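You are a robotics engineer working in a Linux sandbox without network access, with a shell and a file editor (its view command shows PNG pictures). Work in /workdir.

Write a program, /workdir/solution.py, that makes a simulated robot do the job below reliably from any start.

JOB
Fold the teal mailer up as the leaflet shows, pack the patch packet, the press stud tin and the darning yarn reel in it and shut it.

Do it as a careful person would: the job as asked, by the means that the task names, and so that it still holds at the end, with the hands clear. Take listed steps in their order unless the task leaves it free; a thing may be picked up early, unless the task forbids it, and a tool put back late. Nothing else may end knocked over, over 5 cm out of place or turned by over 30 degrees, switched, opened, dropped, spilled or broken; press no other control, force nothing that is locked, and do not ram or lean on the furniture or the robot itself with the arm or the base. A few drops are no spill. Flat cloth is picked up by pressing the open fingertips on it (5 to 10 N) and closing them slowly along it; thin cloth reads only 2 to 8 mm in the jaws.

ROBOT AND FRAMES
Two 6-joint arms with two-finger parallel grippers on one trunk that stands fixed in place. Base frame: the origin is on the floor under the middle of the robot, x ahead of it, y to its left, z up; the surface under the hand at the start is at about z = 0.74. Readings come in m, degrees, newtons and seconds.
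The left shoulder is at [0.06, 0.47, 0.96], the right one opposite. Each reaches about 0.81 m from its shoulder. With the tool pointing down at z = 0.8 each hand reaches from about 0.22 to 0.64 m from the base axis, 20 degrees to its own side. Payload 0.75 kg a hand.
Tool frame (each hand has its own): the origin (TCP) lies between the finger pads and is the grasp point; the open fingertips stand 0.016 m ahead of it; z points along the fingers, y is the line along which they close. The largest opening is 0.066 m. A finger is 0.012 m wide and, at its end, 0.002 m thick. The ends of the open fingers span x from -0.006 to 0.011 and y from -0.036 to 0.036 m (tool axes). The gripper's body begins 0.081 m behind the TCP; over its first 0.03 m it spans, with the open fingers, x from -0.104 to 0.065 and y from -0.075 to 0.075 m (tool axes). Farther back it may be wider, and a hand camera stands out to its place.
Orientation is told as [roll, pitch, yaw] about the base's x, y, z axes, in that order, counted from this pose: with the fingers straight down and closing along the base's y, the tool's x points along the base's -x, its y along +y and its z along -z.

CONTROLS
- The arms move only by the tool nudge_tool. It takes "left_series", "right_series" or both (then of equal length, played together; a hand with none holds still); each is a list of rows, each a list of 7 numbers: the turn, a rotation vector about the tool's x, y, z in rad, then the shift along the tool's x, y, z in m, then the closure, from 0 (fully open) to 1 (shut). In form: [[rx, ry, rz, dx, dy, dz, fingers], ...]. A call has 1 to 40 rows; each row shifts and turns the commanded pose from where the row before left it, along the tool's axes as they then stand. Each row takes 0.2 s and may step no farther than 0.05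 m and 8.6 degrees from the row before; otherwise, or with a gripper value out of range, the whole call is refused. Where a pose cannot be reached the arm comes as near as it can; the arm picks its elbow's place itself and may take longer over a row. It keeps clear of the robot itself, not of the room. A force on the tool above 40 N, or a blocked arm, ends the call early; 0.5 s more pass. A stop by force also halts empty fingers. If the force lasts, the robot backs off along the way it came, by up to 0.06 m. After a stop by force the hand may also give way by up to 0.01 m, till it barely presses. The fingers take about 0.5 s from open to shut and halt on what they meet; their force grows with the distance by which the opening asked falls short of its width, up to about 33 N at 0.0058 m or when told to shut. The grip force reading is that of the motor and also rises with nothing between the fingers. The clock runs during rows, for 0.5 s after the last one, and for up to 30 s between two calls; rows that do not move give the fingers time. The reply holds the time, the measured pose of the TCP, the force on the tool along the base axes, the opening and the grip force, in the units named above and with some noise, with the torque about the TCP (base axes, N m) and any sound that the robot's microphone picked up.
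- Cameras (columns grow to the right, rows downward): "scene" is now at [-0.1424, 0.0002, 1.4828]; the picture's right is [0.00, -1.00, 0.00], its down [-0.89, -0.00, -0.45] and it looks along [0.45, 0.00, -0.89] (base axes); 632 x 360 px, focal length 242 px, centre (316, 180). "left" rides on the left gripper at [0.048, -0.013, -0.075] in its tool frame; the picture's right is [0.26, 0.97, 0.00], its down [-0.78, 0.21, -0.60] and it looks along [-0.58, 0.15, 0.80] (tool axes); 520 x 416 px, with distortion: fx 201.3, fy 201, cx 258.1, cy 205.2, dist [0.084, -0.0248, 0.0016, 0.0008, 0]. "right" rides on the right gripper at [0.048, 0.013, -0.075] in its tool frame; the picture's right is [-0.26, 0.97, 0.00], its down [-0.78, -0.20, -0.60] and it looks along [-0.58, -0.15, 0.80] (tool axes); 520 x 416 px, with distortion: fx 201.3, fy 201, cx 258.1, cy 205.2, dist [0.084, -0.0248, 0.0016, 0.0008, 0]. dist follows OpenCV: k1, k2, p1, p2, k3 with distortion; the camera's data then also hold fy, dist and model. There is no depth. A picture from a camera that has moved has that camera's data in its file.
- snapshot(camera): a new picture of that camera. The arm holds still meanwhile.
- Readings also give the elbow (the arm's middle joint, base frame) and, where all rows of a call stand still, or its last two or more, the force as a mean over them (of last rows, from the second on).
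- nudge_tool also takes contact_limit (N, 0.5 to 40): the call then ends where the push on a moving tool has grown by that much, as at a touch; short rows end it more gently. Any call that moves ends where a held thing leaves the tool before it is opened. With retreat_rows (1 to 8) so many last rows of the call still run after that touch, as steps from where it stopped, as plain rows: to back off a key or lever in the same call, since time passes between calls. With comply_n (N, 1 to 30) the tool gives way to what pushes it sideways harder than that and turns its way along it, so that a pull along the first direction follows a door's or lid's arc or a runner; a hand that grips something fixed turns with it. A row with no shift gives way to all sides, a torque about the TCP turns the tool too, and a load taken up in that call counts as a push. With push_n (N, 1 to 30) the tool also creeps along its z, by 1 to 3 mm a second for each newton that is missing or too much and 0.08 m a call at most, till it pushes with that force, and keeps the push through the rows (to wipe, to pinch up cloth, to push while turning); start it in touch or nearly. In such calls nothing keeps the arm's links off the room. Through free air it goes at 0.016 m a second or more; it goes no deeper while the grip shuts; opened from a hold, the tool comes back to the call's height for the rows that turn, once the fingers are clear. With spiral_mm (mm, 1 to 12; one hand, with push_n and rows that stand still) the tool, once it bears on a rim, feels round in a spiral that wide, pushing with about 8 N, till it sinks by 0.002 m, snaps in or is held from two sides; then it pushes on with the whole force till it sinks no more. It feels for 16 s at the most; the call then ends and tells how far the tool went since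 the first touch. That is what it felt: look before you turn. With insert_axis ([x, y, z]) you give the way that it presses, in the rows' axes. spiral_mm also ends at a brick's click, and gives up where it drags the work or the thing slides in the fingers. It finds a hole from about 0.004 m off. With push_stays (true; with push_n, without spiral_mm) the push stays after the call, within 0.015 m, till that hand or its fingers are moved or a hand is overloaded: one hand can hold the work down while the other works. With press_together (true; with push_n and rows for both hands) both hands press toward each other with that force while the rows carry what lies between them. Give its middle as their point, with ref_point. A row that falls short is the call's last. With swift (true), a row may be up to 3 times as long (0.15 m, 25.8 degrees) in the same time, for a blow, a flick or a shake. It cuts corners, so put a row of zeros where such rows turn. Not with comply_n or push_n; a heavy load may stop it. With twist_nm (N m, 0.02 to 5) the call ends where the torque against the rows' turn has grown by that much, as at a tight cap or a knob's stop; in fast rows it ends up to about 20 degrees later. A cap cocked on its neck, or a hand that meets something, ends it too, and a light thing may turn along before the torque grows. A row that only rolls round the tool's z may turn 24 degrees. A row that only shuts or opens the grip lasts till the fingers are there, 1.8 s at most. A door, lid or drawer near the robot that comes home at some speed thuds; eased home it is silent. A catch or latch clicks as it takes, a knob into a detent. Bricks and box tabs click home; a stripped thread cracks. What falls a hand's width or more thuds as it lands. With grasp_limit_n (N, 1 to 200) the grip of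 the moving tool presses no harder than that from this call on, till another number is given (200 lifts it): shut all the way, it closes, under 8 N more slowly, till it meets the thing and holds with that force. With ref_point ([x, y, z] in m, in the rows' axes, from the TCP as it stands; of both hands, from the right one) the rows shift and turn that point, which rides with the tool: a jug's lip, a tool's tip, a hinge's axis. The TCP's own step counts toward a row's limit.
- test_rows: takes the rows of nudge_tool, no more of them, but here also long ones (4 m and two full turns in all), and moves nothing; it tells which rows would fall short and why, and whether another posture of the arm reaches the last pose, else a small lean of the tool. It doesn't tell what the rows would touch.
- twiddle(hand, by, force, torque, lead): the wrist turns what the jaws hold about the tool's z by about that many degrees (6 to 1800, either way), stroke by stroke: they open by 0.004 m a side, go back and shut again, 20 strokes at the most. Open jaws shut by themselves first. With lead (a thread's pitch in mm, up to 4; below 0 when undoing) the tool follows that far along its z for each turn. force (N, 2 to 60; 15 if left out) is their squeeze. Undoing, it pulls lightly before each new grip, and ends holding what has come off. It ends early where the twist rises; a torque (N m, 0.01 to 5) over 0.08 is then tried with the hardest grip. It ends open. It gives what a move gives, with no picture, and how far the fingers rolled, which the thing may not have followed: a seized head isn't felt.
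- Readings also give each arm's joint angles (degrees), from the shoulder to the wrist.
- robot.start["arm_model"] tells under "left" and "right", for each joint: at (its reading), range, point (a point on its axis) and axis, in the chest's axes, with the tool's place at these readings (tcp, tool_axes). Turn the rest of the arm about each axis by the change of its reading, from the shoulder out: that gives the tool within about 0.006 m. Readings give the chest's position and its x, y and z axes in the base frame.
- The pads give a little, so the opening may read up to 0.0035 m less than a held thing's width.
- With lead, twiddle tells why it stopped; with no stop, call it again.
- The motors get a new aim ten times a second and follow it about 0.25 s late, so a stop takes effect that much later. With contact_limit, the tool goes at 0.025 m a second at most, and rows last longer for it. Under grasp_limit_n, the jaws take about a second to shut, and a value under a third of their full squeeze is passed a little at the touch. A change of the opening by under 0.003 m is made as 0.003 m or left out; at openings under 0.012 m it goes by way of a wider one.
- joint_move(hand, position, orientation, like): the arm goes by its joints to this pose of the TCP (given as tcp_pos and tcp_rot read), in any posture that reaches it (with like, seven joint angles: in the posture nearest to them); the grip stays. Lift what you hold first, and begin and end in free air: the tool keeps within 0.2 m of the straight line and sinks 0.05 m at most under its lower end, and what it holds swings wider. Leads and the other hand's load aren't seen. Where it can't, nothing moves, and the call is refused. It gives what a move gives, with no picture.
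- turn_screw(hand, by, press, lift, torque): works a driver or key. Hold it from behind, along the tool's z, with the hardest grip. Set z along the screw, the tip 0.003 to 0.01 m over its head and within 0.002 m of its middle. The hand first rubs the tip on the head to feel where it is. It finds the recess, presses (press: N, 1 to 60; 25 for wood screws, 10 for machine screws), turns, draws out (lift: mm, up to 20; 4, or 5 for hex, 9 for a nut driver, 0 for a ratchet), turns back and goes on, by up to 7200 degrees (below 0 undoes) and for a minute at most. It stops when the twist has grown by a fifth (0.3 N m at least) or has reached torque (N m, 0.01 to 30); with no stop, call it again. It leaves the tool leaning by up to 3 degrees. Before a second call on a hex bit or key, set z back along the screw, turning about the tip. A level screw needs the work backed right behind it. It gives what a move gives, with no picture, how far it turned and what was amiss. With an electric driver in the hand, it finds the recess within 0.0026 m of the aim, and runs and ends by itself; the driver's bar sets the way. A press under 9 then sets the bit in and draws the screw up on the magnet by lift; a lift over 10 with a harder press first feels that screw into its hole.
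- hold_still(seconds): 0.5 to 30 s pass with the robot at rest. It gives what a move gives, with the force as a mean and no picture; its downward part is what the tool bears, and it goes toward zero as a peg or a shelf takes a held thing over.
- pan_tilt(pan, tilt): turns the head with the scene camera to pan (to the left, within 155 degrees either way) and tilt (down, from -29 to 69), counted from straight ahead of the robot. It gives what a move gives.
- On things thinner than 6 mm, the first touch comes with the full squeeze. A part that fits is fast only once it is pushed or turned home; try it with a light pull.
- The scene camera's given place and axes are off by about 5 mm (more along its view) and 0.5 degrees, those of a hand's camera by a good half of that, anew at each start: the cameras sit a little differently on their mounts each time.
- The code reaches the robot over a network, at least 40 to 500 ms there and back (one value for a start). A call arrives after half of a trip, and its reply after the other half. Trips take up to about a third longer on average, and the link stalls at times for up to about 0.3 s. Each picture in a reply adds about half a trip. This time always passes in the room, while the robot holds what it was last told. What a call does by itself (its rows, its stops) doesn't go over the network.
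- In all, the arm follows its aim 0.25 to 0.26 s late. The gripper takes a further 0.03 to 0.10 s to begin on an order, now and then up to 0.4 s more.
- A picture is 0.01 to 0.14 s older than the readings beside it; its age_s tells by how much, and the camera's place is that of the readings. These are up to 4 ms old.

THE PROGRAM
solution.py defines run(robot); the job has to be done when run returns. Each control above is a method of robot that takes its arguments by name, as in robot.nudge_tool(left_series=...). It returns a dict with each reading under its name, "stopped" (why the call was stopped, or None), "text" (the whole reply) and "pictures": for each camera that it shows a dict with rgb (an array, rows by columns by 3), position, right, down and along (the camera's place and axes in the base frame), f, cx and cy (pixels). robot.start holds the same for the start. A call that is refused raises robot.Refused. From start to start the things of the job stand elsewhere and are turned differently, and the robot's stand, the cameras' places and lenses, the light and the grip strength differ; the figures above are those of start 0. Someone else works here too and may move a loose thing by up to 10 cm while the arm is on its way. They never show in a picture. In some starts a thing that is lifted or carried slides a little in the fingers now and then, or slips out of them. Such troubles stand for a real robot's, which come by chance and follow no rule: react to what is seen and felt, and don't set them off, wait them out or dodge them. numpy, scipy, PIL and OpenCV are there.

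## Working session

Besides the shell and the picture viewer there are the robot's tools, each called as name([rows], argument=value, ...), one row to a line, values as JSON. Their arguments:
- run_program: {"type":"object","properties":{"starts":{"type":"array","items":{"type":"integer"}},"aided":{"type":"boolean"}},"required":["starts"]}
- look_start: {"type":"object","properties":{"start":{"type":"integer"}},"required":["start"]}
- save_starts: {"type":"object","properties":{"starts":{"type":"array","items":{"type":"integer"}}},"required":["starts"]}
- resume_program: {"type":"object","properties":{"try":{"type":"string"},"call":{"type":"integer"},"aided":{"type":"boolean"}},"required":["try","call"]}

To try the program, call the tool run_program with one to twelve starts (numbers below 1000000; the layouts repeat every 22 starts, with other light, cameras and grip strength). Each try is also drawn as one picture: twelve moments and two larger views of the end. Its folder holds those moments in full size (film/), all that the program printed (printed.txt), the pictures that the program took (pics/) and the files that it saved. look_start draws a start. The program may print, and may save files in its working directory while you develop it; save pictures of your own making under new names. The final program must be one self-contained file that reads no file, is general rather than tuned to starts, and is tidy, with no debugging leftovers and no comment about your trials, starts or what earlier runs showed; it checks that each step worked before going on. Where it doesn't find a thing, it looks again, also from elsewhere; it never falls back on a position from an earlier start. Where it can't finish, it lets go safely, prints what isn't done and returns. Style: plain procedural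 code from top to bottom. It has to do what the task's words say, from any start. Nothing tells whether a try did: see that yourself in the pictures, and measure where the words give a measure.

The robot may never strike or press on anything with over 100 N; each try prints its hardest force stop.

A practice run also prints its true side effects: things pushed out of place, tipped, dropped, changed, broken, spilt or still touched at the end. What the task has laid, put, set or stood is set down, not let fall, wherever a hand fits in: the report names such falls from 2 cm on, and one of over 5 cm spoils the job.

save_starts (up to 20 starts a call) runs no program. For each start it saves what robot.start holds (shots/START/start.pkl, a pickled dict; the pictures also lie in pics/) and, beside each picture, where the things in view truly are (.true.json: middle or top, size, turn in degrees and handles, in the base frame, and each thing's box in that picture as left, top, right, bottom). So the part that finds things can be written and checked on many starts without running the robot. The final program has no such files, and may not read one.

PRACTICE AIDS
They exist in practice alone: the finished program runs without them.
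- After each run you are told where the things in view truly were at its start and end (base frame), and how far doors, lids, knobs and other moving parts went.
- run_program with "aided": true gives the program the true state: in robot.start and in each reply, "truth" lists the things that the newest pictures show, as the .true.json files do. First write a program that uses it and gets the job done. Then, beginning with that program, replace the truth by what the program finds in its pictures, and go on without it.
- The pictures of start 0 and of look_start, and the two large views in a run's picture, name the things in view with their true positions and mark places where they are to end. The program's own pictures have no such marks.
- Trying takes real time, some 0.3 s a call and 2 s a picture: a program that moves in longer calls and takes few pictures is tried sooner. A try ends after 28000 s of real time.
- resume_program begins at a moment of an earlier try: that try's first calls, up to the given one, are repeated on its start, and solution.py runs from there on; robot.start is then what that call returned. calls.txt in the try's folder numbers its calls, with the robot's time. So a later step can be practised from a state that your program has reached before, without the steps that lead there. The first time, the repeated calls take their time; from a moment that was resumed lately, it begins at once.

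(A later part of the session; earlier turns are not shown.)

```bash
cd /workdir && cat d2/a_base.py d2/b_move.py d2/c_dev.py
```

```text
import re

import cv2
import numpy as np
from scipy.optimize import least_squares
from scipy.spatial.transform import Rotation

# All lengths are in mm and all angles in degrees, in the table frame: X to the robot's right,
# Y ahead, Z up from the table top. A hand or a side is -1 (left) or +1 (right).
LEFT, RIGHT, SCENE = -1, 1, 0
HAND = {LEFT: "left", RIGHT: "right"}
TO_TABLE = np.array([[0.0, -1, 0], [1, 0, 0], [0, 0, 1]])
TABLE_Z = 740.0
TABLE_EDGE = 223.0
EYE = np.eye(3)
UP = EYE[2]
DOWNWARD = np.diag([-1.0, 1, -1])
NO_PUSH = np.zeros(3)
S = {}


# ---------------------------------------------------------------- small geometry

def vec(*v):
    return np.array(v, float)


def unit(v):
    return np.asarray(v, float) / np.linalg.norm(v)


def cos(a):
    return np.cos(np.radians(a))


def sin(a):
    return np.sin(np.radians(a))


def wrap(a, period=360):
    return (a + period / 2) % period - period / 2


def turn(v):
    return cv2.Rodrigues(np.radians(np.asarray(v, float)))[0]


def turn_of(R):
    return np.degrees(Rotation.from_matrix(R).as_rotvec())


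def rx(a):
    return turn((a, 0, 0))


def ry(a):
    return turn((0, a, 0))


def rz(a):
    return turn((0, 0, a))


def tool(wrist, camera):
    """Tool axes from the direction tip -> wrist and the side that the camera is on."""
    z = -unit(wrist)
    x = unit(vec(*camera) - z * (z @ camera))
    return np.column_stack([x, np.cross(z, x), z])


def to_table(p):
    return TO_TABLE @ (1000 * np.asarray(p, float)) - TABLE_Z * UP


# ---------------------------------------------------------------- the arms

TIP = 16.0
WRIST = 216.0
UPPER_ARM = vec(59.5, 0, 300)
FOREARM = 300.0
JOINT_LOW = vec(-172, -101, 5, -170, -101, -170)
JOINT_HIGH = vec(172, 67, 175, 170, 122, 170)
JOINT_STIFFNESS = vec(100, 265, 227, 25, 70, 10)
JOINT_FRICTION = vec(0.17, 0.38, 0.36, 0.19, 0.23, 0.22)
FRICTION_PER_NM = vec(0, 0.106, 0.058, 0.05, 0.05, 0)
SAG_PER_NM = vec(0, 0.161, 0.106, 0.37, 0.147, 0)


def shoulder(s):
    return vec(470 * s, 60, 220)


def chain(s, q):
    """Fingertip pose, and the point and axis of each joint."""
    R1 = rz(90 + s * q[0]) @ ry(q[1])
    R2 = R1 @ ry(q[2])
    R3 = R2 @ rz(s * q[3])
    R = R3 @ ry(q[4]) @ rz(s * q[5])
    base = shoulder(s)
    elbow = base + R1 @ UPPER_ARM
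    wrist = elbow + FOREARM * R2[:, 2]
    points = np.array([base, base, elbow, wrist, wrist, wrist])
    axes = np.array([s * UP, R1[:, 1], R1[:, 1], s * R2[:, 2], R3[:, 1], s * R[:, 2]])
    return wrist + WRIST * R[:, 2], R, points, axes


def fk(s, q):
    return chain(s, q)[:2]


def postures(s, p, R):
    """Both wrist postures that put the fingertips at a pose."""
    w = p - WRIST * R[:, 2] - shoulder(s)
    upper = np.linalg.norm(UPPER_ARM)
    kink = np.degrees(np.arctan2(UPPER_ARM[0], UPPER_ARM[2]))
    e = np.arccos(np.clip((w @ w - upper ** 2 - FOREARM ** 2) / (2 * upper * FOREARM), -1, 1))
    lean = np.arctan2(np.hypot(w[0], w[1]), w[2]) - np.arctan2(FOREARM * np.sin(e), upper + FOREARM * np.cos(e))
    heading = np.degrees(np.arctan2(-w[0], w[1]))
    q1, q2 = np.degrees(lean) - kink, np.degrees(e) + kink
    M = (rz(90 + heading) @ ry(q1 + q2)).T @ R
    a, b, c = np.degrees([np.arctan2(M[1, 2], M[0, 2]), np.arccos(np.clip(M[2, 2], -1, 1)), np.arctan2(M[2, 1], -M[2, 0])])
    return [vec(s * heading, q1, q2, s * a, b, s * c), vec(s * heading, q1, q2, wrap(s * a + 180), -b, wrap(s * c + 180))]


def ik(s, p, R, near):
    """The joints for a pose that follow on from those given."""
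    return min((near + wrap(q - near) for q in postures(s, p, R)), key=lambda q: abs(q - near).sum())


def lead(s, q, rising, push):
    """How far the joints' command has to lie beyond q to make up for their friction, the arm's weight and a push."""
    p, R, points, axes = chain(s, q)
    torques = lambda at, force, joints: np.cross(axes, at - points) @ force * (np.arange(6) < joints) / 1000
    weight = (torques(0.25 * points[0] + 0.75 * points[2], -7.7 * UP, 2) + torques((points[2] + points[3]) / 2, -7.3 * UP, 3)
              + torques(points[3] + 100 * R[:, 2], -9.4 * UP, 6))
    friction = JOINT_FRICTION + FRICTION_PER_NM * abs(weight)
    return (2 * rising - 1) * friction - SAG_PER_NM * weight + np.degrees(torques(p, push, 6) / JOINT_STIFFNESS)


# ---------------------------------------------------------------- the mailer

CARD = 2.8
MID = CARD / 2


def make_panels():
    """Name -> parent, a point on the crease, its axis and the outline, all on the flat blank."""
    panels = {
        "base": (None, None, None, [(-93.3, -54), (93.3, -54), (93.3, 54), (-93.3, 54)]),
        "front": ("base", (0, -54), (-1, 0), [(-90, -111.5), (-11.3, -111.5), (-7.8, -103.5), (0, -100.2), (7.8, -103.5),
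                                              (11.3, -111.5), (90, -111.5), (90, -54), (-90, -54)]),
        "back": ("base", (0, 54), (1, 0), [(-90, 54), (90, 54), (90, 111.8), (-90, 111.8)]),
        "lid": ("back", (0, 111.8), (1, 0), [(-82.5, 111.8), (82.5, 111.8), (82.5, 216.4), (-82.5, 216.4)]),
        "tuck": ("lid", (0, 216.4), (1, 0), [(-76.9, 216.4), (76.9, 216.4), (76.9, 250), (72.2, 259.7), (65.7, 264.9), (57, 267.5),
                                             (-57, 267.5), (-65.7, 264.9), (-72.2, 259.7), (-76.9, 250)]),
    }
    paired = [
        ("front ear", "front", [(90, -109.4), (113, -108.4), (139.3, -94), (139.3, -57.3), (90, -57.3)]),
        ("back ear", "back", [(90, 57.3), (139.3, 57.3), (139.3, 94), (113, 108.4), (90, 109.4)]),
        ("wing", "lid", [(82.5, 113.5), (100, 121), (109, 128.5), (118.7, 140), (130.3, 159), (130.3, 193), (82.5, 208.4)]),
        ("outer", "base", [(93.3, -55.1), (151.4, -55.1), (151.4, 55.1), (93.3, 55.1)]),
        ("top", "outer", [(151.4, -51.2), (158.1, -51.2), (158.1, 51.2), (151.4, 51.2)]),
        ("inner", "top", [(158.1, -51.1), (213.7, -47.9), (213.7, 47.9), (158.1, 51.1)]),
    ]
    for name, parent, outline in paired:
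        for s in (LEFT, RIGHT):
            mirrored = [(s * x, y) for x, y in outline][::s]
            panels[side(s, name)] = (parent if parent in panels else side(s, parent), (s * outline[0][0], 0), (0, -s), mirrored)
    return panels


def side(s, name):
    return HAND[s] + " " + name


PANELS = make_panels()
CREASES = list(PANELS)[1:]


def frames(box):
    """For each panel, the motion that takes it from the flat blank to where it is."""
    out = {"base": (box["p"], box["R"])}
    for name in CREASES:
        parent, point, axis, _ = PANELS[name]
        point, R = vec(*point, MID), turn(box[name] * vec(*axis, 0))
        p0, R0 = out[parent]
        out[name] = (p0 + R0 @ (point - R @ point), R0 @ R)
    return out


def flat_box(x, y, yaw=0):
    return dict({name: 0.0 for name in CREASES}, p=vec(x, y, 0), R=rz(yaw))


def tipped(box, point, rotation, shift=(0, 0, 0)):
    """The box turned about one of its points by a rotation vector in its own axes, then shifted."""
    R = box["R"] @ turn(rotation)
    return dict(box, R=R, p=box["p"] + (box["R"] - R) @ vec(*point) + shift)


# ---------------------------------------------------------------- moving

def require(good, trouble):
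    if not good:
        raise RuntimeError(trouble)


def joints_read(s):
    return np.delete(np.array(S["reply"][HAND[s] + "_joint angles"], float), 2)


def pose_read(s):
    roll, pitch, yaw = S["reply"][HAND[s] + "_tcp_rot"]
    R = TO_TABLE @ rz(yaw) @ ry(pitch) @ rx(roll) @ DOWNWARD
    return to_table(S["reply"][HAND[s] + "_tcp_pos"]) + TIP * R[:, 2], R


def motor_joints(s):
    return ik(s, *pose_read(s), joints_read(s))


def gap(s):
    return 1000 * S["reply"][HAND[s] + "_finger_gap"]


def true_pose(s, q):
    """Where the fingertips truly are at these readings. An arm errs in its joints' zeros and its shoulder's pose."""
    zeros, shift, tilt = np.split(S["arm"][s], (6, 9))
    p, R = fk(s, q + zeros)
    return shoulder(s) + shift + turn(tilt) @ (p - shoulder(s)), turn(tilt) @ R


def joints_for(s, p, R, near):
    zeros, shift, tilt = np.split(S["arm"][s], (6, 9))
    return ik(s, shoulder(s) + (p - shoulder(s) - shift) @ turn(tilt), turn(tilt).T @ R, near + zeros) - zeros


def tip_pose(s):
    return true_pose(s, motor_joints(s))


def take_over(s):
    """Goes on from where the hand is; a joint move to that place makes the robot's commanded pose known."""
    q, (p, R) = motor_joints(s), tip_pose(s)
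    S["aim"][s] = dict(S["aim"].get(s, dict(gap=min(gap(s), 66.0))), p=p, R=R, push=NO_PUSH)
    S["joints"][s], S["heading"][s], S["trim"][s] = q, np.full(6, 0.5), np.zeros(6)
    p, R = S["command"][s] = fk(s, q + lead(s, q, 0.5, NO_PUSH))
    position = (p - TIP * R[:, 2] + TABLE_Z * UP) @ TO_TABLE / 1000
    orientation = Rotation.from_matrix(TO_TABLE.T @ R @ DOWNWARD).as_euler("xyz", degrees=True)
    try:
        S["reply"] = S["robot"].joint_move(hand=HAND[s], position=position.tolist(), orientation=orientation.tolist(),
                                           like=S["reply"][HAND[s] + "_joint angles"])
        dev_after()
    except S["robot"].Refused as e:
        dev_note("REFUSED", e)
        S["command"][s] = pose_read(s)


def begin(robot):
    S.update(robot=robot, reply=robot.start, command={}, joints={}, aim={}, heading={}, trim={}, hold={}, heard="", things={},
             arm={s: np.zeros(12) for s in HAND}, mount={s: np.zeros(6) for s in (*HAND, SCENE)},
             doubt=dict.fromkeys(CREASES, 0.5), widths={}, fresh=set())


def row_to(s, aim):
    """The row that takes the true fingertips to an aim, allowing for the joints' errors, friction and give."""
    q = joints_for(s, aim["p"], aim["R"], S["joints"][s])
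    S["trim"][s] = S["trim"][s] * np.exp(-abs(q - S["joints"][s]).max() / 15)
    S["heading"][s] = rising = np.clip(S["heading"][s] + (q - S["joints"][s]) / 0.15, 0, 1)
    S["joints"][s], S["aim"][s] = q, aim
    p, R = fk(s, q + lead(s, q, rising, aim["push"]) + S["trim"][s])
    p0, R0 = S["command"][s]
    tcp = p0 - TIP * R0[:, 2]
    shift, spin = R0.T @ (p - TIP * R[:, 2] - tcp), turn_of(R0.T @ R)
    shift *= min(1, 49.5 / (np.linalg.norm(shift) + 1e-9))
    spin *= min(1, 8.5 / (np.linalg.norm(spin) + 1e-9))
    R = R0 @ turn(spin)
    S["command"][s] = (tcp + R0 @ shift + TIP * R[:, 2], R)
    return [float(v) for v in (*np.radians(spin), *(shift / 1000), np.clip(1 - aim["gap"] / 66, 0, 1))]


def play(tracks, **options):
    """Runs a list of aims for each hand, one aim a row."""
    count, done = max(len(track) for track in tracks.values()), 0
    while done < count:
        rows = range(done, min(done + 40, count))
        series = {HAND[s] + "_series": [row_to(s, track[min(i, len(track) - 1)]) for i in rows] for s, track in tracks.items()}
        S["reply"] = reply = S["robot"].nudge_tool(**series, **options)
        S["heard"] += reply["text"]
        dev_after()
        if reply["stopped"] or "out of reach" in reply["text"]:
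            short = max(np.linalg.norm(tip_pose(s)[0] - S["aim"][s]["p"]) for s in tracks)
            for s in tracks:
                take_over(s)
            require("left the tool" in reply["text"] if reply["stopped"] else short < 15, "a move was cut short")
        check_grips()
        done += int(re.search(r"stopped in row (\d+)", reply["text"])[1]) if reply["stopped"] else len(rows)


def check_grips():
    for s, width in S["widths"].items():
        require(gap(s) > 0.4 * width, "the %s hand lost its grip" % HAND[s])


def wait(seconds):
    S["reply"] = S["robot"].hold_still(seconds=seconds)


def settle(*hands, within=1.5, tries=3):
    """Trims the command until the fingertips are at their aim."""
    for _ in range(tries):
        off = [s for s in hands if np.linalg.norm(tip_pose(s)[0] - S["aim"][s]["p"]) > within]
        if not off:
            return
        for s in off:
            q = motor_joints(s)
            missing = S["joints"][s] - q
            onward = (missing > 0) == (S["heading"][s] > 0.5)
            S["trim"][s] = S["trim"][s] + np.where(onward, missing, 0)
            S["joints"][s] = np.where(onward, S["joints"][s], q)
        play({s: [S["aim"][s]] * 2 for s in off})


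def between(s, a, b, q, count):
    """Aims from a to b: a straight line for the tips; where b names a wrist posture, the turn goes by the joints."""
    spin = turn_of(a["R"].T @ b["R"])
    q = ik(s, a["p"], a["R"], q)
    goal = ik(s, b["p"], b["R"], q)
    wide = "wrist" in b
    if wide:
        goal = postures(s, b["p"], b["R"])[b["wrist"] < 0]
    steps = np.arange(1, count + 1) / count
    turns = [fk(s, q + (goal - q) * u)[1] if wide else a["R"] @ turn(spin * u) for u in steps]
    return [dict({k: a[k] + (b[k] - a[k]) * u for k in ("p", "gap", "push")}, R=R) for u, R in zip(steps, turns)], goal


def move(ways, step=25, **options):
    """Takes each hand through its list of goals; the hands reach goals of the same number together."""
    tracks = {s: [] for s in ways}
    last = {s: (S["aim"][s], S["joints"][s]) for s in ways}
    for i in range(max(len(way) for way in ways.values())):
        goals = {s: dict(last[s][0], **(way[i] if i < len(way) else {})) for s, way in ways.items()}
        count = 1
        for s, goal in goals.items():
            aim, q = last[s]
            probe = [aim] + between(s, aim, goal, q, 6)[0]
            swing = 6 * max(np.linalg.norm(turn_of(a["R"].T @ b["R"])) for a, b in zip(probe, probe[1:]))
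            travel = max(np.linalg.norm(goal["p"] - aim["p"]), 2 * abs(goal["gap"] - aim["gap"]))
            count = max(count, goal.pop("rows", 1), int(np.ceil(max(travel / step, swing / 7.5))))
        for s, goal in goals.items():
            aims, q = between(s, last[s][0], goal, last[s][1], count)
            tracks[s] += aims
            last[s] = (aims[-1], q)
    dev_check(tracks, None)
    play(tracks, **options)


def on(panel, point, R=None, box=None, **more):
    """A goal given on the flat blank, riding with a panel."""
    p0, R0 = frames(box or S["box"])[panel]
    return dict(more, p=p0 + R0 @ vec(*point), **({} if R is None else {"R": R0 @ R}))


def backed(goal, distance, **more):
    return dict(goal, p=goal["p"] - distance * goal["R"][:, 2], **more)


def follow(*boxes, step=18, swing=6, push=None, **options):
    """Takes the mailer through the given shapes and places; the hands that hold it ride with their panels."""
    tracks, shapes = {s: [] for s in S["hold"]}, []
    for b in boxes:
        a = S["box"]
        spin = turn_of(a["R"].T @ b["R"])
        blend = lambda u: dict({k: a[k] + (b[k] - a[k]) * u for k in ["p"] + CREASES}, R=a["R"] @ turn(spin * u))
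        count = 1
        for hold in S["hold"].values():
            probe = [on(*hold, box=blend(u)) for u in np.linspace(0, 1, 5)]
            for g, h in zip(probe, probe[1:]):
                count = max(count, 4 * np.linalg.norm(h["p"] - g["p"]) / step, 4 * np.linalg.norm(turn_of(g["R"].T @ h["R"])) / swing)
        count = int(np.ceil(count))
        for i in range(1, count + 1):
            shapes.append(blend(i / count))
            for s, hold in S["hold"].items():
                tracks[s].append(dict(S["aim"][s], **on(*hold, box=shapes[-1]), push=vec(*(push or {}).get(s, (0, 0, 0)))))
        S["box"] = b
    dev_check(tracks, shapes)
    play(tracks, **options)


def shaped(**angles):
    return dict(S["box"], **angles)

import pickle, sys
np.set_printoptions(precision=1, suppress=True, linewidth=200)
DRY = "dry" in globals()
if not DRY:
    def print(*a): open("out.txt", "a").write(" ".join(str(x) for x in a) + "\n")
    def dev_check(tracks, shapes): pass
RES = []; LOG = []; HIST = {}
KEEP = ("command", "joints", "aim", "heading", "trim", "hold", "box", "arm", "mount", "droop", "things", "doubt", "widths", "fresh", "gauge", "truebox", "trueitems")
def dev_after():
    if DRY: return
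    RES.append({s: (S["joints"][s].copy(), motor_joints(s), S["heading"][s].copy(), S["trim"][s].copy(), S["aim"][s]["push"], s in S["hold"], S["reply"]["t"]) for s in S["joints"]})
    for l in S["reply"]["text"].split("\n"):
        if l and not l.startswith(("t:", "left_", "right_", "chest", "head pan", "left joints", "right joints", "stops so far")): print("   >>", l)
def mark(name):
    if DRY: print("==", name, round(S["reply"]["t"])); return
    S["nsnap_at"] = S.get("nsnap", -1); HIST[name] = pickle.dumps({k: S[k] for k in KEEP if k in S}); pickle.dump(HIST, open("state.pkl", "wb")); pickle.dump(LOG + [dict(tag="end", count=S.get("nsnap", -1) + 1)], open("log.pkl", "wb")); pickle.dump(RES, open("res.pkl", "wb"))
    print("== MARK", name, "t", S["reply"]["t"])
def resume(robot, run, name):
    import glob
    HIST.update(pickle.load(open(glob.glob("/workdir/runs/" + run + "*")[0] + "/state.pkl", "rb"))); S.update(pickle.loads(HIST[name]))
TRUE = {"front wall": ("front", (0, -82.75)), "back wall": ("back", (0, 82.9)), "lid": ("lid", (0, 164.1)), "tuck flap": ("tuck", (0, 242))}
for _s in HAND:
    for _a, _b, _c in (("front ear", "front ear", (113.6, -81.6)), ("back ear", "back ear", (113.6, 81.6)), ("outer wall", "outer", (122.4, 0)), ("wall top", "top", (154.8, 0)), ("inner wall", "inner", (186.5, 0)), ("lid wing", "wing", (103.4, 165))):
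        TRUE[side(_s, _a)] = (side(_s, _b), (_s * _c[0], _c[1]))
def true_box(truth, box):
    T = {t["name"].replace("teal mailer ", ""): t for t in truth}; box = dict(box); pts = []
    for k, (name, c) in TRUE.items():
        if k in T: box[name] = T[k]["now"]; pts.append((name, vec(*c, MID), to_table(T[k]["centre"])))
    if "teal mailer" in T: pts.append(("base", vec(0, 0, MID), to_table(T["teal mailer"]["centre"])))
    if len(pts) < 3: return box
    free = [k for k in ("back", "front") if k not in T and k + " wall" not in T and any(n in (("lid", "tuck", "left wing", "right wing") if k == "back" else ("left front ear", "right front ear")) for n, _, _ in pts)]
    B = np.array([p for _, _, p in pts])
    def res(x):
        F = frames(dict(box, p=x[:3], R=turn(x[3:6]), **dict(zip(free, x[6:])))); A = np.array([F[n][0] + F[n][1] @ c for n, c, _ in pts])
        return np.r_[(A - B).ravel(), (x[3:6] - turn_of(box["R"])) * 0.02, (x[6:] - [box[k] for k in free]) * 0.02]
    x = least_squares(res, np.r_[box["p"], turn_of(box["R"]), [box[k] for k in free]], loss="soft_l1", f_scale=0.5).x
    return dict(box, p=x[:3], R=turn(x[3:6]), seen=[n for n, _, _ in pts] + free, **dict(zip(free, x[6:])))
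def short(n): return n.replace("left ", "L").replace("right ", "R").replace("front ear", "fe").replace("back ear", "be")
def dev_dry(): return DRY
def dev_note(*a):
    if not DRY: print("   .", *a)
def where():
    import inspect
    f = [f for f in inspect.stack() if not f.function.startswith("dev_") and f.function not in ("where", "look", "snap")]
    return f[0].function + ("<" + f[1].function if f[0].function in ("pinch", "square_up") else "")
SNAPS = []
def dev_snap(s, r):
    S["nsnap"] = S.get("nsnap", -1) + 1; SNAPS.append(dict(s=s, n=S["nsnap"], reply={k: v for k, v in S["reply"].items() if k not in ("pictures", "arm_model", "truth")}))
    if "truth" in r: dev_truth(r["truth"])
def dev_truth(truth):
    box = true_box(truth, S.get("truebox") or flat_box(0, 350)); S["seen"] = S.get("seen", set()) | set(box.pop("seen", [])); S["truebox"] = box
    for t in truth:
        if t["name"] in SIZE:
            p = to_table(t["centre"]); old = S.setdefault("trueitems", {}).get(t["name"]); S["trueitems"][t["name"]] = (p, t["yaw"], t["tilt"])
            if old is None or np.linalg.norm(old[0] - p) > 3: print("   ITEM", t["name"], gauged(dict(p=p, R=EYE))["p"], t["yaw"], t["tilt"], "t", S["reply"]["t"])
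def gauged(box):
    p, R = S.get("gauge", (np.zeros(3), EYE)); return dict(box, p=p + R @ box["p"], R=R @ box["R"])
def dev_calibrated(support):
    LOG.append(dict(tag="cal", snaps=SNAPS[:], box=S["box"], arm=dict(S["arm"]), mount=dict(S["mount"]))); SNAPS.clear()
    print("cal support", np.array(support).round(2) * 100)
    if "truebox" in S:
        t = S["truebox"]; R = rz(yaw_of(S["box"]) - yaw_of(t)); S["gauge"] = ((S["box"]["p"] - R @ t["p"]) * (1, 1, 0), R)
        print("   true", t["p"], round(yaw_of(t), 1), "gauge", S["box"]["p"] - t["p"], round(yaw_of(S["box"]) - yaw_of(t), 2))
def shape_text(box, seen=None):
    plain = lambda k: abs(box[k]) < 1.5 or (S["doubt"][k] <= 0.5 and abs(S["box"][k]) > 50 and abs(box[k] - S["box"][k]) < 4)
    return "p %s r %s " % (box["p"], turn_of(box["R"])) + " ".join("%s=%.0f%s" % (short(k), box[k], "" if seen is None or k in seen else "?") for k in CREASES if not plain(k))
def hold_text(box):
    out = ""
    for s, hold in S["hold"].items():
        p0, R0 = frames(box)[hold[0]]; p, R = tip_pose(s)
        out += " | %s dp %s dr %s err %s F %s" % (HAND[s][0].upper(), (R0.T @ (p - p0) - hold[1]).round(), turn_of(R0.T @ R @ hold[2].T).round(), (p - S["aim"][s]["p"]).round(), (TO_TABLE @ S["reply"][HAND[s] + "_ft_force"]).round())
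    return out
def dev_before(box, doubt, holds): S["before"] = dict(guess=box, doubt=[*doubt, *(S["doubt"][k] for k in CREASES)], holds=holds, prior=S["box"])
def dev_looked(views, sigma, support):
    box = S["box"]; e = dict(S["before"], tag=where(), snaps=SNAPS[-len(views):], box=box, arm=dict(S["arm"]), mount=dict(S["mount"]), hold=dict(S["hold"]), sigma=sigma); SNAPS.clear(); seen = S.pop("seen", set())
    if "truth" in S["robot"].start:
        t = e["true"] = gauged(S["truebox"]); e["seen"] = seen
        print("#%d" % len(LOG), e["tag"], "t%d" % S["reply"]["t"], shape_text(t, seen), "ERR", box["p"] - t["p"], turn_of(box["R"] @ t["R"].T), " ".join("%s%+.0f" % (short(k), box[k] - t[k]) for k in CREASES if abs(box[k] - t[k]) > 3 and k in seen), "n", support)
    else: print("#%d" % len(LOG), e["tag"], "t%d" % S["reply"]["t"], "EST", shape_text(box), "n", support, "cover %.2f" % cover(views[0], box))
    LOG.append(e)
def dev_peek(*cams):
    if DRY or "truth" not in S["robot"].start: return
    for s in (SCENE, *cams): snap(s)
    t = gauged(S["truebox"]); seen = S.pop("seen", set())
    print("#%d" % len(LOG), "(" + where() + ")", "t%d" % S["reply"]["t"], shape_text(t, seen), hold_text(t))
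    LOG.append(dict(tag=where(), snaps=SNAPS[-1 - len(cams):], true=t, seen=seen, box=S["box"], arm=dict(S["arm"]), mount=dict(S["mount"]), hold=dict(S["hold"]))); SNAPS.clear()
```

```bash
cd /workdir && cat d2/e_see.py d2/f_find.py d2/g_look.py
```

```text
# ---------------------------------------------------------------- seeing

def make_rim():
    """Points along the panels' outlines with their panel, outward direction and kind, and a map of the panels."""
    names = list(PANELS)
    labels = np.full((600, 600), -1, np.int32)
    points, outward, owner = [], [], []
    for k, name in enumerate(names):
        outline = np.array(PANELS[name][3], float)
        cv2.fillPoly(labels, [np.round(outline + 300).astype(np.int32)], k)
        for a, b in zip(outline, np.roll(outline, -1, 0)):
            length = np.linalg.norm(b - a)
            count = int(length / 5)
            for u in (np.arange(count) + 1) / (count + 1):
                points.append([*(a + (b - a) * u), MID])
                outward.append([(b - a)[1] / length, (a - b)[0] / length, 0])
                owner.append(k)
    points, outward = np.array(points), np.array(outward)
    beyond = np.round(points + 1.2 * outward + 300).astype(int)
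    neighbour = labels[beyond[:, 1], beyond[:, 0]]
    joined = lambda a, b: b >= 0 and (PANELS[names[a]][0] == names[b] or PANELS[names[b]][0] == names[a])
    return points, outward, np.array(owner), np.array([not joined(a, b) for a, b in zip(owner, neighbour)]), labels


def carried_by(name):
    return [name] + carried_by(PANELS[name][0]) if name != "base" else []


RIM, RIM_OUT, RIM_PANEL, RIM_CUT, PANEL_MAP = make_rim()
MOVED_BY = np.array([[crease in carried_by(name) for crease in CREASES] for name in PANELS])


def make_view(s, picture):
    """A picture with what is needed to place it; s is a hand or the scene camera."""
    rgb = cv2.GaussianBlur(picture["rgb"].astype(np.float32), (0, 0), 0.6)
    axes = Rotation.from_matrix(TO_TABLE @ np.column_stack([picture[k] for k in ("right", "down", "along")])).as_matrix()
    view = dict(s=s, rgb=rgb, bright=np.percentile(rgb.max(2), 90), place=to_table(picture["position"]), axes=axes,
                f=vec(picture["f"], picture.get("fy", picture["f"])), centre=vec(picture["cx"], picture["cy"]),
                dist=vec(*picture.get("dist", (0, 0, 0, 0, 0))))
    if s != SCENE:
        p, R = pose_read(s)
        view.update(q=motor_joints(s), place=R.T @ (view["place"] - p), axes=R.T @ axes)
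    return placed(view)


def placed(view):
    """The view with the camera's true place c and axes R, by the calibration."""
    s = view["s"]
    p, R = (view["place"], view["axes"]) if s == SCENE else true_pose(s, view["q"])
    c, axes = (p, R) if s == SCENE else (p + R @ view["place"], R @ view["axes"])
    return dict(view, pivot=p, c=c + axes @ S["mount"][s][:3], R=axes @ turn(S["mount"][s][3:]))


def project(view, points):
    local = (points - view["c"]) @ view["R"]
    x, y = (local[..., i] / np.maximum(local[..., 2], 1) for i in (0, 1))
    k1, k2, p1, p2, k3 = view["dist"]
    r = np.minimum(x * x + y * y, 3)
    gain = 1 + r * (k1 + r * (k2 + r * k3))
    return np.stack([x * gain + 2 * p1 * x * y + p2 * (r + 2 * x * x), y * gain + p1 * (r + 2 * y * y) + 2 * p2 * x * y], -1) * view["f"] + view["centre"]


def colours(view, pixels):
    """The colours at a two-dimensional array of places; black outside the picture."""
    return cv2.remap(view["rgb"], pixels.astype(np.float32), None, cv2.INTER_LINEAR)


def tealness(rgb):
    return (rgb[..., 1] - rgb[..., 0]) / (rgb[..., 1] + rgb[..., 0] + 30)


def background(view, rgb):
    """Where a colour is neither the mailer's face nor the dark robot."""
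    level = rgb.max(-1) / view["bright"]
    return (tealness(rgb) < 0.1) & ((level > 0.7) | ((level > 0.35) & (rgb[..., 0] > 1.3 * rgb[..., 2])))


def first_hit(c, points, placed_panels, skip):
    """How far beyond each point (below 0: before it) the ray from c first meets a panel other than its own."""
    nearest = np.full(len(points), np.inf)
    length = np.linalg.norm(points - c, axis=1)
    for k, (p0, R0) in enumerate(placed_panels):
        start, way = (c - p0) @ R0, (points - c) @ R0
        t = (MID - start[2]) / (way[:, 2] + 1e-9)
        x, y = np.clip(start[:2] + t[:, None] * way[:, :2] + 300.5, 0, 599).astype(int).T
        nearest = np.where((PANEL_MAP[y, x] == k) & (t > 0) & (skip != k), np.minimum(nearest, (t - 1) * length), nearest)
    return nearest


def outline_in(view, box):
    """The rim points where teal should end in a view: panel, place, pixel, normal and pixels per mm of motion."""
    panels = list(frames(box).values())
    p0, R0 = (np.array([panel[i] for panel in panels])[RIM_PANEL] for i in (0, 1))
    points, out = p0 + np.einsum("nij,nj->ni", R0, RIM), np.einsum("nij,nj->ni", R0, RIM_OUT)
    ray = points - view["c"]
    distance = np.linalg.norm(ray, axis=1)
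    ray /= distance[:, None]
    facing = -(ray * R0[:, :, 2]).sum(1)
    across = np.cross(np.cross(R0[:, :, 2], out), ray) * -np.sign(facing)[:, None]
    slant = np.linalg.norm(across, axis=1)
    across /= slant[:, None] + 1e-9
    points = points + MID * np.where(RIM_CUT[:, None], R0[:, :, 2] * np.sign(facing)[:, None], across)
    pixels = project(view, points)
    scale = view["f"][0] / distance
    keep = ((ray @ view["R"][:, 2] > 0.5) & (slant > 0.3) & (abs(facing) * scale > 0.06)
            & ((pixels > 4) & (pixels < vec(*view["rgb"].shape[1::-1]) - 5)).all(1))
    points, pixels, across, panel, scale = points[keep], pixels[keep], across[keep], RIM_PANEL[keep], scale[keep]
    cut_face = (RIM_CUT * -CARD * (ray * out).sum(1))[keep] * scale
    free = np.isinf(first_hit(view["c"], points + across * (1 + 2 / scale)[:, None], panels, panel))
    keep = (first_hit(view["c"], points, panels, panel) > -4) & (free | (cut_face > 1.5))
    points, pixels, across = points[keep], pixels[keep], across[keep]
    slopes = np.stack([project(view, points + 0.1 * axis) - pixels for axis in EYE], -1) / 0.1
    along = np.einsum("nij,nj->ni", slopes, np.cross(across, points - view["c"]))
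    normal = along[:, ::-1] * (-1, 1) / np.linalg.norm(along, axis=1)[:, None]
    gain = np.einsum("ni,nij->nj", normal, slopes)
    sign = np.sign((gain * across).sum(1))[:, None]
    return panel[keep], points, pixels, normal * sign, gain * sign


def teal_ends(view, pixels, normals, reach):
    """How many pixels along its normal from each pixel the nearest end of the teal is; nan where there is none."""
    if not len(pixels):
        return np.zeros(0)
    count = int(2 * reach.max()) + 5
    steps = np.arange(-count, count + 1) / 2
    rgb = colours(view, pixels[:, None] + normals[:, None] * steps[:, None])
    green = rgb[..., 1] - rgb[..., 0]
    fall = green[:, :-2] - green[:, 2:]
    before, peak, after = fall[:, 2:-4], fall[:, 3:-3], fall[:, 4:-2]
    found = (peak > 4) & (peak >= before) & (peak > after) & (tealness(rgb[:, :-8]) > 0.14) & background(view, rgb[:, 8:])
    offsets = steps[4:-4] + 0.25 * (after - before) / np.maximum(2 * peak - before - after, 1e-3)
    offsets = np.where(found & (abs(offsets) < reach[:, None]), offsets, np.inf)
    best = offsets[np.arange(len(pixels)), abs(offsets).argmin(1)]
    return np.where(np.isinf(best), np.nan, best)


def twists(points, axes):
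    """The motions, as columns of turn and shift, that one degree about each axis makes."""
    return np.radians(np.hstack([axes, np.cross(points, axes)])).T


def free_motions(point, axes=EYE):
    return np.hstack([np.vstack([0 * EYE, axes]), twists(point, axes.T)])


def box_motions(box):
    """The motions of each panel for a change of the box's place, turn and creases."""
    panels = frames(box)
    hinges = [(panels[name][0] + panels[name][1] @ vec(*PANELS[name][1], MID), panels[name][1] @ vec(*PANELS[name][2], 0)) for name in CREASES]
    motions = np.hstack([free_motions(box["p"]), twists(*map(np.array, zip(*hinges)))])
    return motions * np.hstack([np.ones((len(PANELS), 6)), MOVED_BY])[:, None]


def changed(box, x):
    return dict({name: box[name] + a for name, a in zip(CREASES, x[6:])}, p=box["p"] + x[:3], R=turn(x[3:6]) @ box["R"])


def shifted(view, x):
    """The view with its camera moved, and turned about the fingertips or the head."""
    return dict(view, c=view["pivot"] + turn(x[3:]) @ (view["c"] - view["pivot"]) + x[:3], R=turn(x[3:]) @ view["R"])


def edge_rows(view, box, motions, cov):
    """Finds the outline in a view. motions tells how each unknown moves each panel against the camera."""
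    panel, points, pixels, normals, gain = outline_in(view, box)
    J = np.einsum("ni,nik->nk", np.hstack([np.cross(points, gain), gain]), motions[panel])
    noise = np.hypot(0.25, 0.4 * np.linalg.norm(gain, axis=1))
    spread = np.sqrt(((J @ cov) * J).sum(1) + noise ** 2)
    offsets = teal_ends(view, pixels, normals, np.clip(2.5 * spread, 2, 50))
    seen = np.isfinite(offsets)
    return J[seen] / noise[seen, None], offsets[seen] / noise[seen], (spread / noise)[seen]


def robust_step(rows, J0, r0):
    """The change that fits the edge rows best, given the plain rows J0 x = r0, and its covariance."""
    J, r, spread = (np.concatenate(part) for part in zip(*rows))
    x = np.zeros(J.shape[1])
    for narrow in (1, 0.8, 0.6, 0.5):
        weight = 0.15 / (1 + ((r - J @ x) / np.maximum(narrow * spread, 1.5)) ** 2) ** 2
        cov = np.linalg.inv((J.T * weight) @ J + J0.T @ J0)
        x = cov @ ((J.T * weight) @ r + J0.T @ r0)
    return x, cov, (abs(r - J @ x) < 2).sum()


def fit_box(views, guess, doubt, slack, holds):
    """Fits the mailer's place and creases to views. doubt: how far each may be from the guess; slack: each camera."""
    count = len(doubt)
    sigma = np.concatenate([doubt, *slack])
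    x, cov = np.zeros(len(sigma)), np.diag(sigma ** 2)
    for _ in range(12):
        box = changed(guess, x[:count])
        motions = np.pad(box_motions(box), ((0, 0), (0, 0), (0, len(x) - count)))
        J0, r0, rows = [np.diag(1 / sigma)], [-x / sigma], []
        for i, view in enumerate(views):
            own, relative = slice(count + 6 * i, count + 6 * i + 6), motions.copy()
            relative[:, :, own] = -free_motions(view["pivot"])
            rows.append(edge_rows(shifted(view, x[own]), box, relative, cov))
        for (panel, point, axes), (p, R), play_in_grip in holds:
            held = on(panel, point, axes, box=box)
            motion, local = motions[list(PANELS).index(panel)], frames(box)[panel][1].T
            J0.append(np.vstack([local @ (motion[3:] + np.cross(motion[:3].T, held["p"]).T), local @ np.degrees(motion[:3])]) / play_in_grip[:, None])
            r0.append(np.concatenate([local @ (p - held["p"]), local @ turn_of(R @ held["R"].T)]) / play_in_grip)
        step, sure, support = robust_step(rows, np.vstack(J0), np.concatenate(r0))
        x, cov = x + step, 0.5 * cov + 0.5 * sure
    return changed(guess, x[:count]), np.sqrt(np.diag(sure))[:count], support


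def fit_cameras(views, guess):
    """Fits the errors of both arms and of the cameras' mounts, and the flat blank's place, to views of that blank."""
    sigma = np.concatenate([(6, 6, 0.2, 0.03, 0.03, 2), (3, 3, 4.5, 0.3, 0.3, 0.3)]
                           + [(1.7, 1.7, 3, 0.2, 0.2, 0.2, 1.2, 0.6, 0.6, 3, 1.5, 2, 3, 3, 1.2, 0.2, 0.2, 0.01)] * 2)
    first = {SCENE: 6, LEFT: 12, RIGHT: 30}
    x, cov = np.zeros(len(sigma)), np.diag(sigma ** 2)
    for _ in range(18):
        for s, i in first.items():
            S["mount"][s] = x[i:i + 6]
            if s != SCENE:
                S["arm"][s] = x[i + 6:i + 18]
        box, rows = dict(guess, p=guess["p"] + x[:3], R=turn(x[3:6]) @ guess["R"]), []
        for view in map(placed, views):
            s, motions = view["s"], np.zeros((6, len(x)))
            own = [free_motions(view["c"], view["R"])]
            if s != SCENE:
                own += [twists(*chain(s, view["q"] + S["arm"][s][:6])[2:]), free_motions(shoulder(s))]
            motions[:, :6] = free_motions(box["p"])
            motions[:, first[s]:first[s] + 6 * len(own)] = -np.hstack(own)
            rows.append(edge_rows(view, box, np.broadcast_to(motions, (len(PANELS), 6, len(x))), cov))
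        step, sure, support = robust_step(rows, np.diag(1 / sigma), -x / sigma)
        x, cov = x + step, 0.55 * cov + 0.45 * sure
    return box, [(abs(r) < 2).mean() if len(r) > 20 else 0 for _, r, _ in rows]


def evidence(view):
    """For each pixel: 1 on teal, -1 where there is surely no mailer, 0 on the dark robot."""
    if "evidence" not in view:
        view["evidence"] = ((tealness(view["rgb"]) > 0.14) * 1.0 - background(view, view["rgb"])).astype(np.float32)
    return view["evidence"]


def silhouette(view, box):
    mask = np.zeros(view["rgb"].shape[:2], np.float32)
    for k, (p0, R0) in enumerate(frames(box).values()):
        pixels = project(view, p0 + RIM[RIM_PANEL == k] @ R0.T)
        cv2.fillPoly(mask, [np.clip(8 * pixels, -2e4, 2e4).astype(np.int32)], 1, shift=3)
    return mask


def cover(view, box):
    """The share of teal in what shows of the place where the box is thought to be."""
    seen = silhouette(view, box) * evidence(view)
    return (seen > 0).sum() / (abs(seen).sum() + 30)


def on_level(view, pixel, z):
    """The point at height z that a pixel of the scene camera shows."""
    ray = view["R"] @ vec(*(pixel - view["centre"]) / view["f"], 1)
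    return view["c"] + ray * (z - view["c"][2]) / ray[2]


def locate(view, box):
    """Seeks the mailer, in its present shape, all over the near part of the table in a scene view."""
    middle = box["p"] + vec(0, 0, 0.4 * max(p[2] + R[2] @ vec(*np.mean(PANELS[name][3], 0), 0) for name, (p, R) in frames(box).items()))
    teal = np.pad(evidence(view), 50)
    for turns in (np.arange(-60, 61, 6), np.arange(-9, 10, 1.5)):
        tries = []
        for yaw in turns:
            turned = dict(box, R=rz(yaw) @ box["R"])
            _, score, _, at = cv2.minMaxLoc(cv2.matchTemplate(teal, silhouette(view, turned), cv2.TM_CCORR))
            tries.append((score, on_level(view, project(view, middle) + at - 50, middle[2]) - middle, turned))
        _, shift, box = max(tries, key=lambda t: t[0])
        box, middle = dict(box, p=box["p"] + shift), middle + shift
    return box


def likeness(view, box):
    """The teal area, less the background's, in square mm, within the box's silhouette."""
    return (silhouette(view, box) * evidence(view)).sum() * (np.linalg.norm(box["p"] - view["c"]) / view["f"][0]) ** 2


def likeliest(views, boxes, guess):
    """The box that suits the views best; the guess stands unless another is clearly better."""
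    return max([guess, *boxes], key=lambda box: sum(likeness(view, box) for view in views) + 200 * (box is guess))


# The things to pack: half length, half width and height. Their colours are told against the wood's.
PACKET, TIN, REEL = "patch packet", "press stud tin", "darning yarn reel"
SIZE = {PACKET: (35, 22, 18), TIN: (24, 24, 20), REEL: (17, 17, 30)}
TINT = {name: vec(*t) for name, t in dict(paper=(0, -0.2, -0.3), blue=(-0.3, -0.55, -0.7), grey=(-0.3, -0.12, -0.18), cream=(0.15, -0.1, -0.17),
                                          red=(-0.6, 0.6, -0.08), flange=(0, 0.04, -0.06), hole=(-1, 0.05, 0), yarn=(-0.7, 0.1, 0.65)).items()}
TINT_WEIGHT = vec(0.3, 1.5, 1)
LEAST_SCORE = {PACKET: 0.68, TIN: 0.5, REEL: 0.62}


def tints(view):
    """Brightness, redness and yellowness of each pixel against the wood's; zero on the robot and the mailer."""
    def tint(rgb):
        logs = np.log(rgb + 12)
        return np.stack([logs.mean(-1), logs[..., 0] - logs[..., 1], logs[..., 1] - logs[..., 2]], -1)
    rgb = view["rgb"]
    X, Y = np.meshgrid(np.arange(-500, 501, 10.0), np.arange(240, 660, 10.0))
    table = colours(view, project(view, np.stack([X, Y, 0 * X], -1)))
    wood = tint(table[background(view, table)])
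    teal = cv2.dilate(((tealness(rgb) > 0.05) & (rgb[..., 2] < 1.12 * rgb[..., 1])).astype(np.uint8), np.ones((3, 3)))
    shown = np.clip((rgb.max(2) / view["bright"] - 0.3) / 0.15, 0, 1) * (1 - teal)
    return ((tint(rgb) - (np.median(wood, 0) if len(wood) else 0)) * TINT_WEIGHT * shown[..., None]).astype(np.float32)


def portrait(name, yaw, lean, step):
    """How a thing looks when a picture is laid on the level of its top; lean is the shift for each mm of depth."""
    length, width, height = SIZE[name]
    grid = np.stack(np.meshgrid(*[np.arange(-56, 57, step)] * 2), -1)
    picture = np.zeros((*grid.shape[:2], 3), np.float32)
    for depth in np.linspace(height, 0, 11):
        x, y = np.moveaxis((grid - lean * depth) @ rz(yaw)[:2, :2], -1, 0)
        r = np.hypot(x, y)
        if name == PACKET:
            inside = (abs(x) < length) & (abs(y) < width)
            parts = [(inside, "grey")] if depth else [(inside, "paper"), (inside & (y < -9.3), "blue")]
        elif name == TIN:
            parts = [(r < width, "red" if depth < 9 else "grey"), (r < (0 if depth else 21.3), "cream")]
        else:
            parts = [(r < 15.5, "yarn")] if 3 <= depth < 28 else [(r < width, "flange"), (r < 2.6, "hole")]
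        for where, colour in parts:
            picture[where] = TINT[colour] * TINT_WEIGHT
    return picture


def match(view, tint, name, centre, reach, step, yaws):
    """The score, place and turn of the best likeness to a thing within reach of a centre."""
    top = vec(*centre[:2], centre[2] + SIZE[name][2])
    X, Y = np.meshgrid(*(np.arange(-r - 56, r + 57, step) for r in reach))
    points = top + np.stack([X, Y, 0 * X], -1)
    patch = cv2.remap(tint, project(view, points).astype(np.float32), None, cv2.INTER_LINEAR)
    below = view["c"][1] + (points[..., 1] - view["c"][1]) * view["c"][2] / max(view["c"][2] - top[2], 30)
    patch[(below < TABLE_EDGE + 8) | (below > 690)] = 0
    ray = view["c"] - top
    tries = []
    for yaw in yaws if name == PACKET else [0]:
        picture = portrait(name, yaw, ray[:2] / max(ray[2], 30), step)
        window = cv2.dilate(picture.any(2).astype(np.float32), np.ones((2 * int(6 / step) + 1,) * 2))
        picture = cv2.GaussianBlur(picture, (0, 0), 0.9 * np.linalg.norm(ray) / view["f"][0] / step)
        energy = (picture ** 2).sum()
        there = np.maximum(cv2.matchTemplate((patch ** 2).sum(2), window, cv2.TM_CCORR), 0)
        _, score, _, at = cv2.minMaxLoc(cv2.matchTemplate(patch, picture, cv2.TM_CCORR) / np.sqrt(energy * (there + 0.1 * energy)))
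        tries.append((score, centre + vec(*(step * vec(*at) - reach), 0), yaw))
    return max(tries, key=lambda t: t[0])


def find_in(view, name, centre, reach):
    """A thing's place and turn in a view, or None."""
    tint = tints(view)
    _, p, yaw = match(view, tint, name, centre, reach, 2, np.arange(0, 360, 15))
    score, p, yaw = match(view, tint, name, p, (10, 10), 1, yaw + np.arange(-12, 13, 2))
    dev_note("find", name, view["s"], round(score, 2), p, yaw)
    return dict(p=p, yaw=wrap(yaw, 180)) if score > LEAST_SCORE[name] - 0.12 * (max(reach) < 50) else None


# ---------------------------------------------------------------- looking

SURVEY = [((60, 290, 190), (0.35, -0.7, 0.6), (1, 0, 0)), ((110, 450, 130), (0.42, 0, 0.9), (1, 0, 0)),
          ((50, 440, 70), (0.72, 0.45, 0.53), (0.2, -0.3, -1)), ((150, 340, 70), (0.87, 0.06, 0.48), (0, 0, -1)),
          ((180, 380, 70), (0.82, 0, 0.57), (0, -1, 0)), ((80, 370, 80), (0, -0.47, 0.88), (0, -1, 0)),
          ((230, 470, 110), (0, -0.33, 0.95), (0.8, 0.6, 0)), ((200, 400, 130), (0, -0.33, 0.95), (0, 1, 0)),
          ((40, 270, 70), (0.3, 0.42, 1), (0, 1, 0))]


def snap(s):
    camera = HAND.get(s, "scene")
    reply = S["robot"].snapshot(camera=camera)
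    dev_snap(s, reply)
    return make_view(s, reply["pictures"][camera])


def parked(s):
    return dict(p=vec(300 * s, 330, 240), R=tool((0.15 * s, 0, 1), (0.6 * s, -0.8, 0)), push=NO_PUSH, wrist=1)


def calibrate():
    """Both hands look at the flat blank from many sides, which tells how far the arms and cameras err."""
    views = [snap(SCENE)]
    S["box"] = locate(views[0], flat_box(0, 350))
    require(cover(views[0], S["box"]) > 0.8, "the flat mailer is not in sight")
    for s in HAND:
        mirror = vec(s, 1, 1)
        for p, wrist, camera in SURVEY:
            move({s: [dict(p=mirror * p, R=tool(mirror * wrist, mirror * camera), wrist=1), {}]})
            views.append(snap(s))
        move({s: [parked(s)]})
    views.append(snap(SCENE))
    require(cover(views[-1], S["box"]) > cover(views[0], S["box"]) - 0.04, "the mailer moved during the survey")
    S["box"], support = fit_cameras(views, S["box"])
    dev_calibrated(support)
    for s in HAND:
        S["aim"][s]["p"], S["aim"][s]["R"] = true_pose(s, S["joints"][s])
    require(np.median(support) > 0.7, "the survey's pictures do not agree")


def levelled(box):
    return dict(box, p=vec(*box["p"][:2], 0), R=rz(yaw_of(box)))


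def yaw_of(box):
    return np.degrees(np.arctan2(box["R"][1, 0], box["R"][0, 0]))


def look(*hands, others=()):
    """Updates the mailer's place and creases from the scene camera and these hands'. others: what else it may be like."""
    if dev_dry(): return
    views = [snap(s) for s in (SCENE, *hands)]
    box, doubt = likeliest(views, others, S["box"]), (5, 5, 2, 2, 2, 3)
    if box["p"][2] > 12:
        doubt = (5, 5, 5, 4, 4, 4)
    elif not S["hold"]:
        box, doubt = levelled(box), (5, 5, 0.5, 0.5, 0.5, 3)
        elsewhere = locate(views[0], box)
        if likeness(views[0], elsewhere) > 1.1 * likeness(views[0], box):
            box = elsewhere
    holds = [(hold, tip_pose(s), vec(3, 3, 1, 2, 2, 3) if s in S["fresh"] else vec(1.5, 1.5, 1, 1.5, 1.5, 1.5)) for s, hold in S["hold"].items()]
    slack = [np.repeat((0.5, 0.03) if view["s"] == SCENE else (0.7, 0.15), 3) for view in views]
    dev_before(box, doubt, holds)
    S["box"], sigma, support = fit_box(views, box, [*doubt, *(S["doubt"][name] for name in CREASES)], slack, holds)
    dev_looked(views, sigma, support)
    for s in S["fresh"] & set(S["hold"]):
        note_hold(s)
    S["fresh"].clear()


def note_hold(s):
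    panel = S["hold"][s][0]
    p0, R0 = frames(S["box"])[panel]
    p, R = tip_pose(s)
    S["hold"][s] = (panel, R0.T @ (p - p0), R0.T @ R)


def find(name):
    """Seeks a thing all over the table: with the scene camera, then with a hand's from several places."""
    if dev_dry(): return S["things"].setdefault(name, dict(p={PACKET: vec(-274, 523, 0), TIN: vec(311, 378, 0), REEL: vec(221, 505, 0)}[name], yaw=18))
    thing, s = find_in(snap(SCENE), name, vec(0, 440, 0), (480, 220)), PACKER[name]
    for x, y in ((340, 300), (340, 440), (260, 500)):
        if thing is None:
            move({s: [dict(parked(s), p=vec(x * s, y, 170)), {}]})
            thing = find_in(snap(s), name, vec((x - 40) * s, y + 50, 0), (150, 130))
    require(thing, "the %s is not in sight" % name)
    S["things"][name] = thing
    return thing
```

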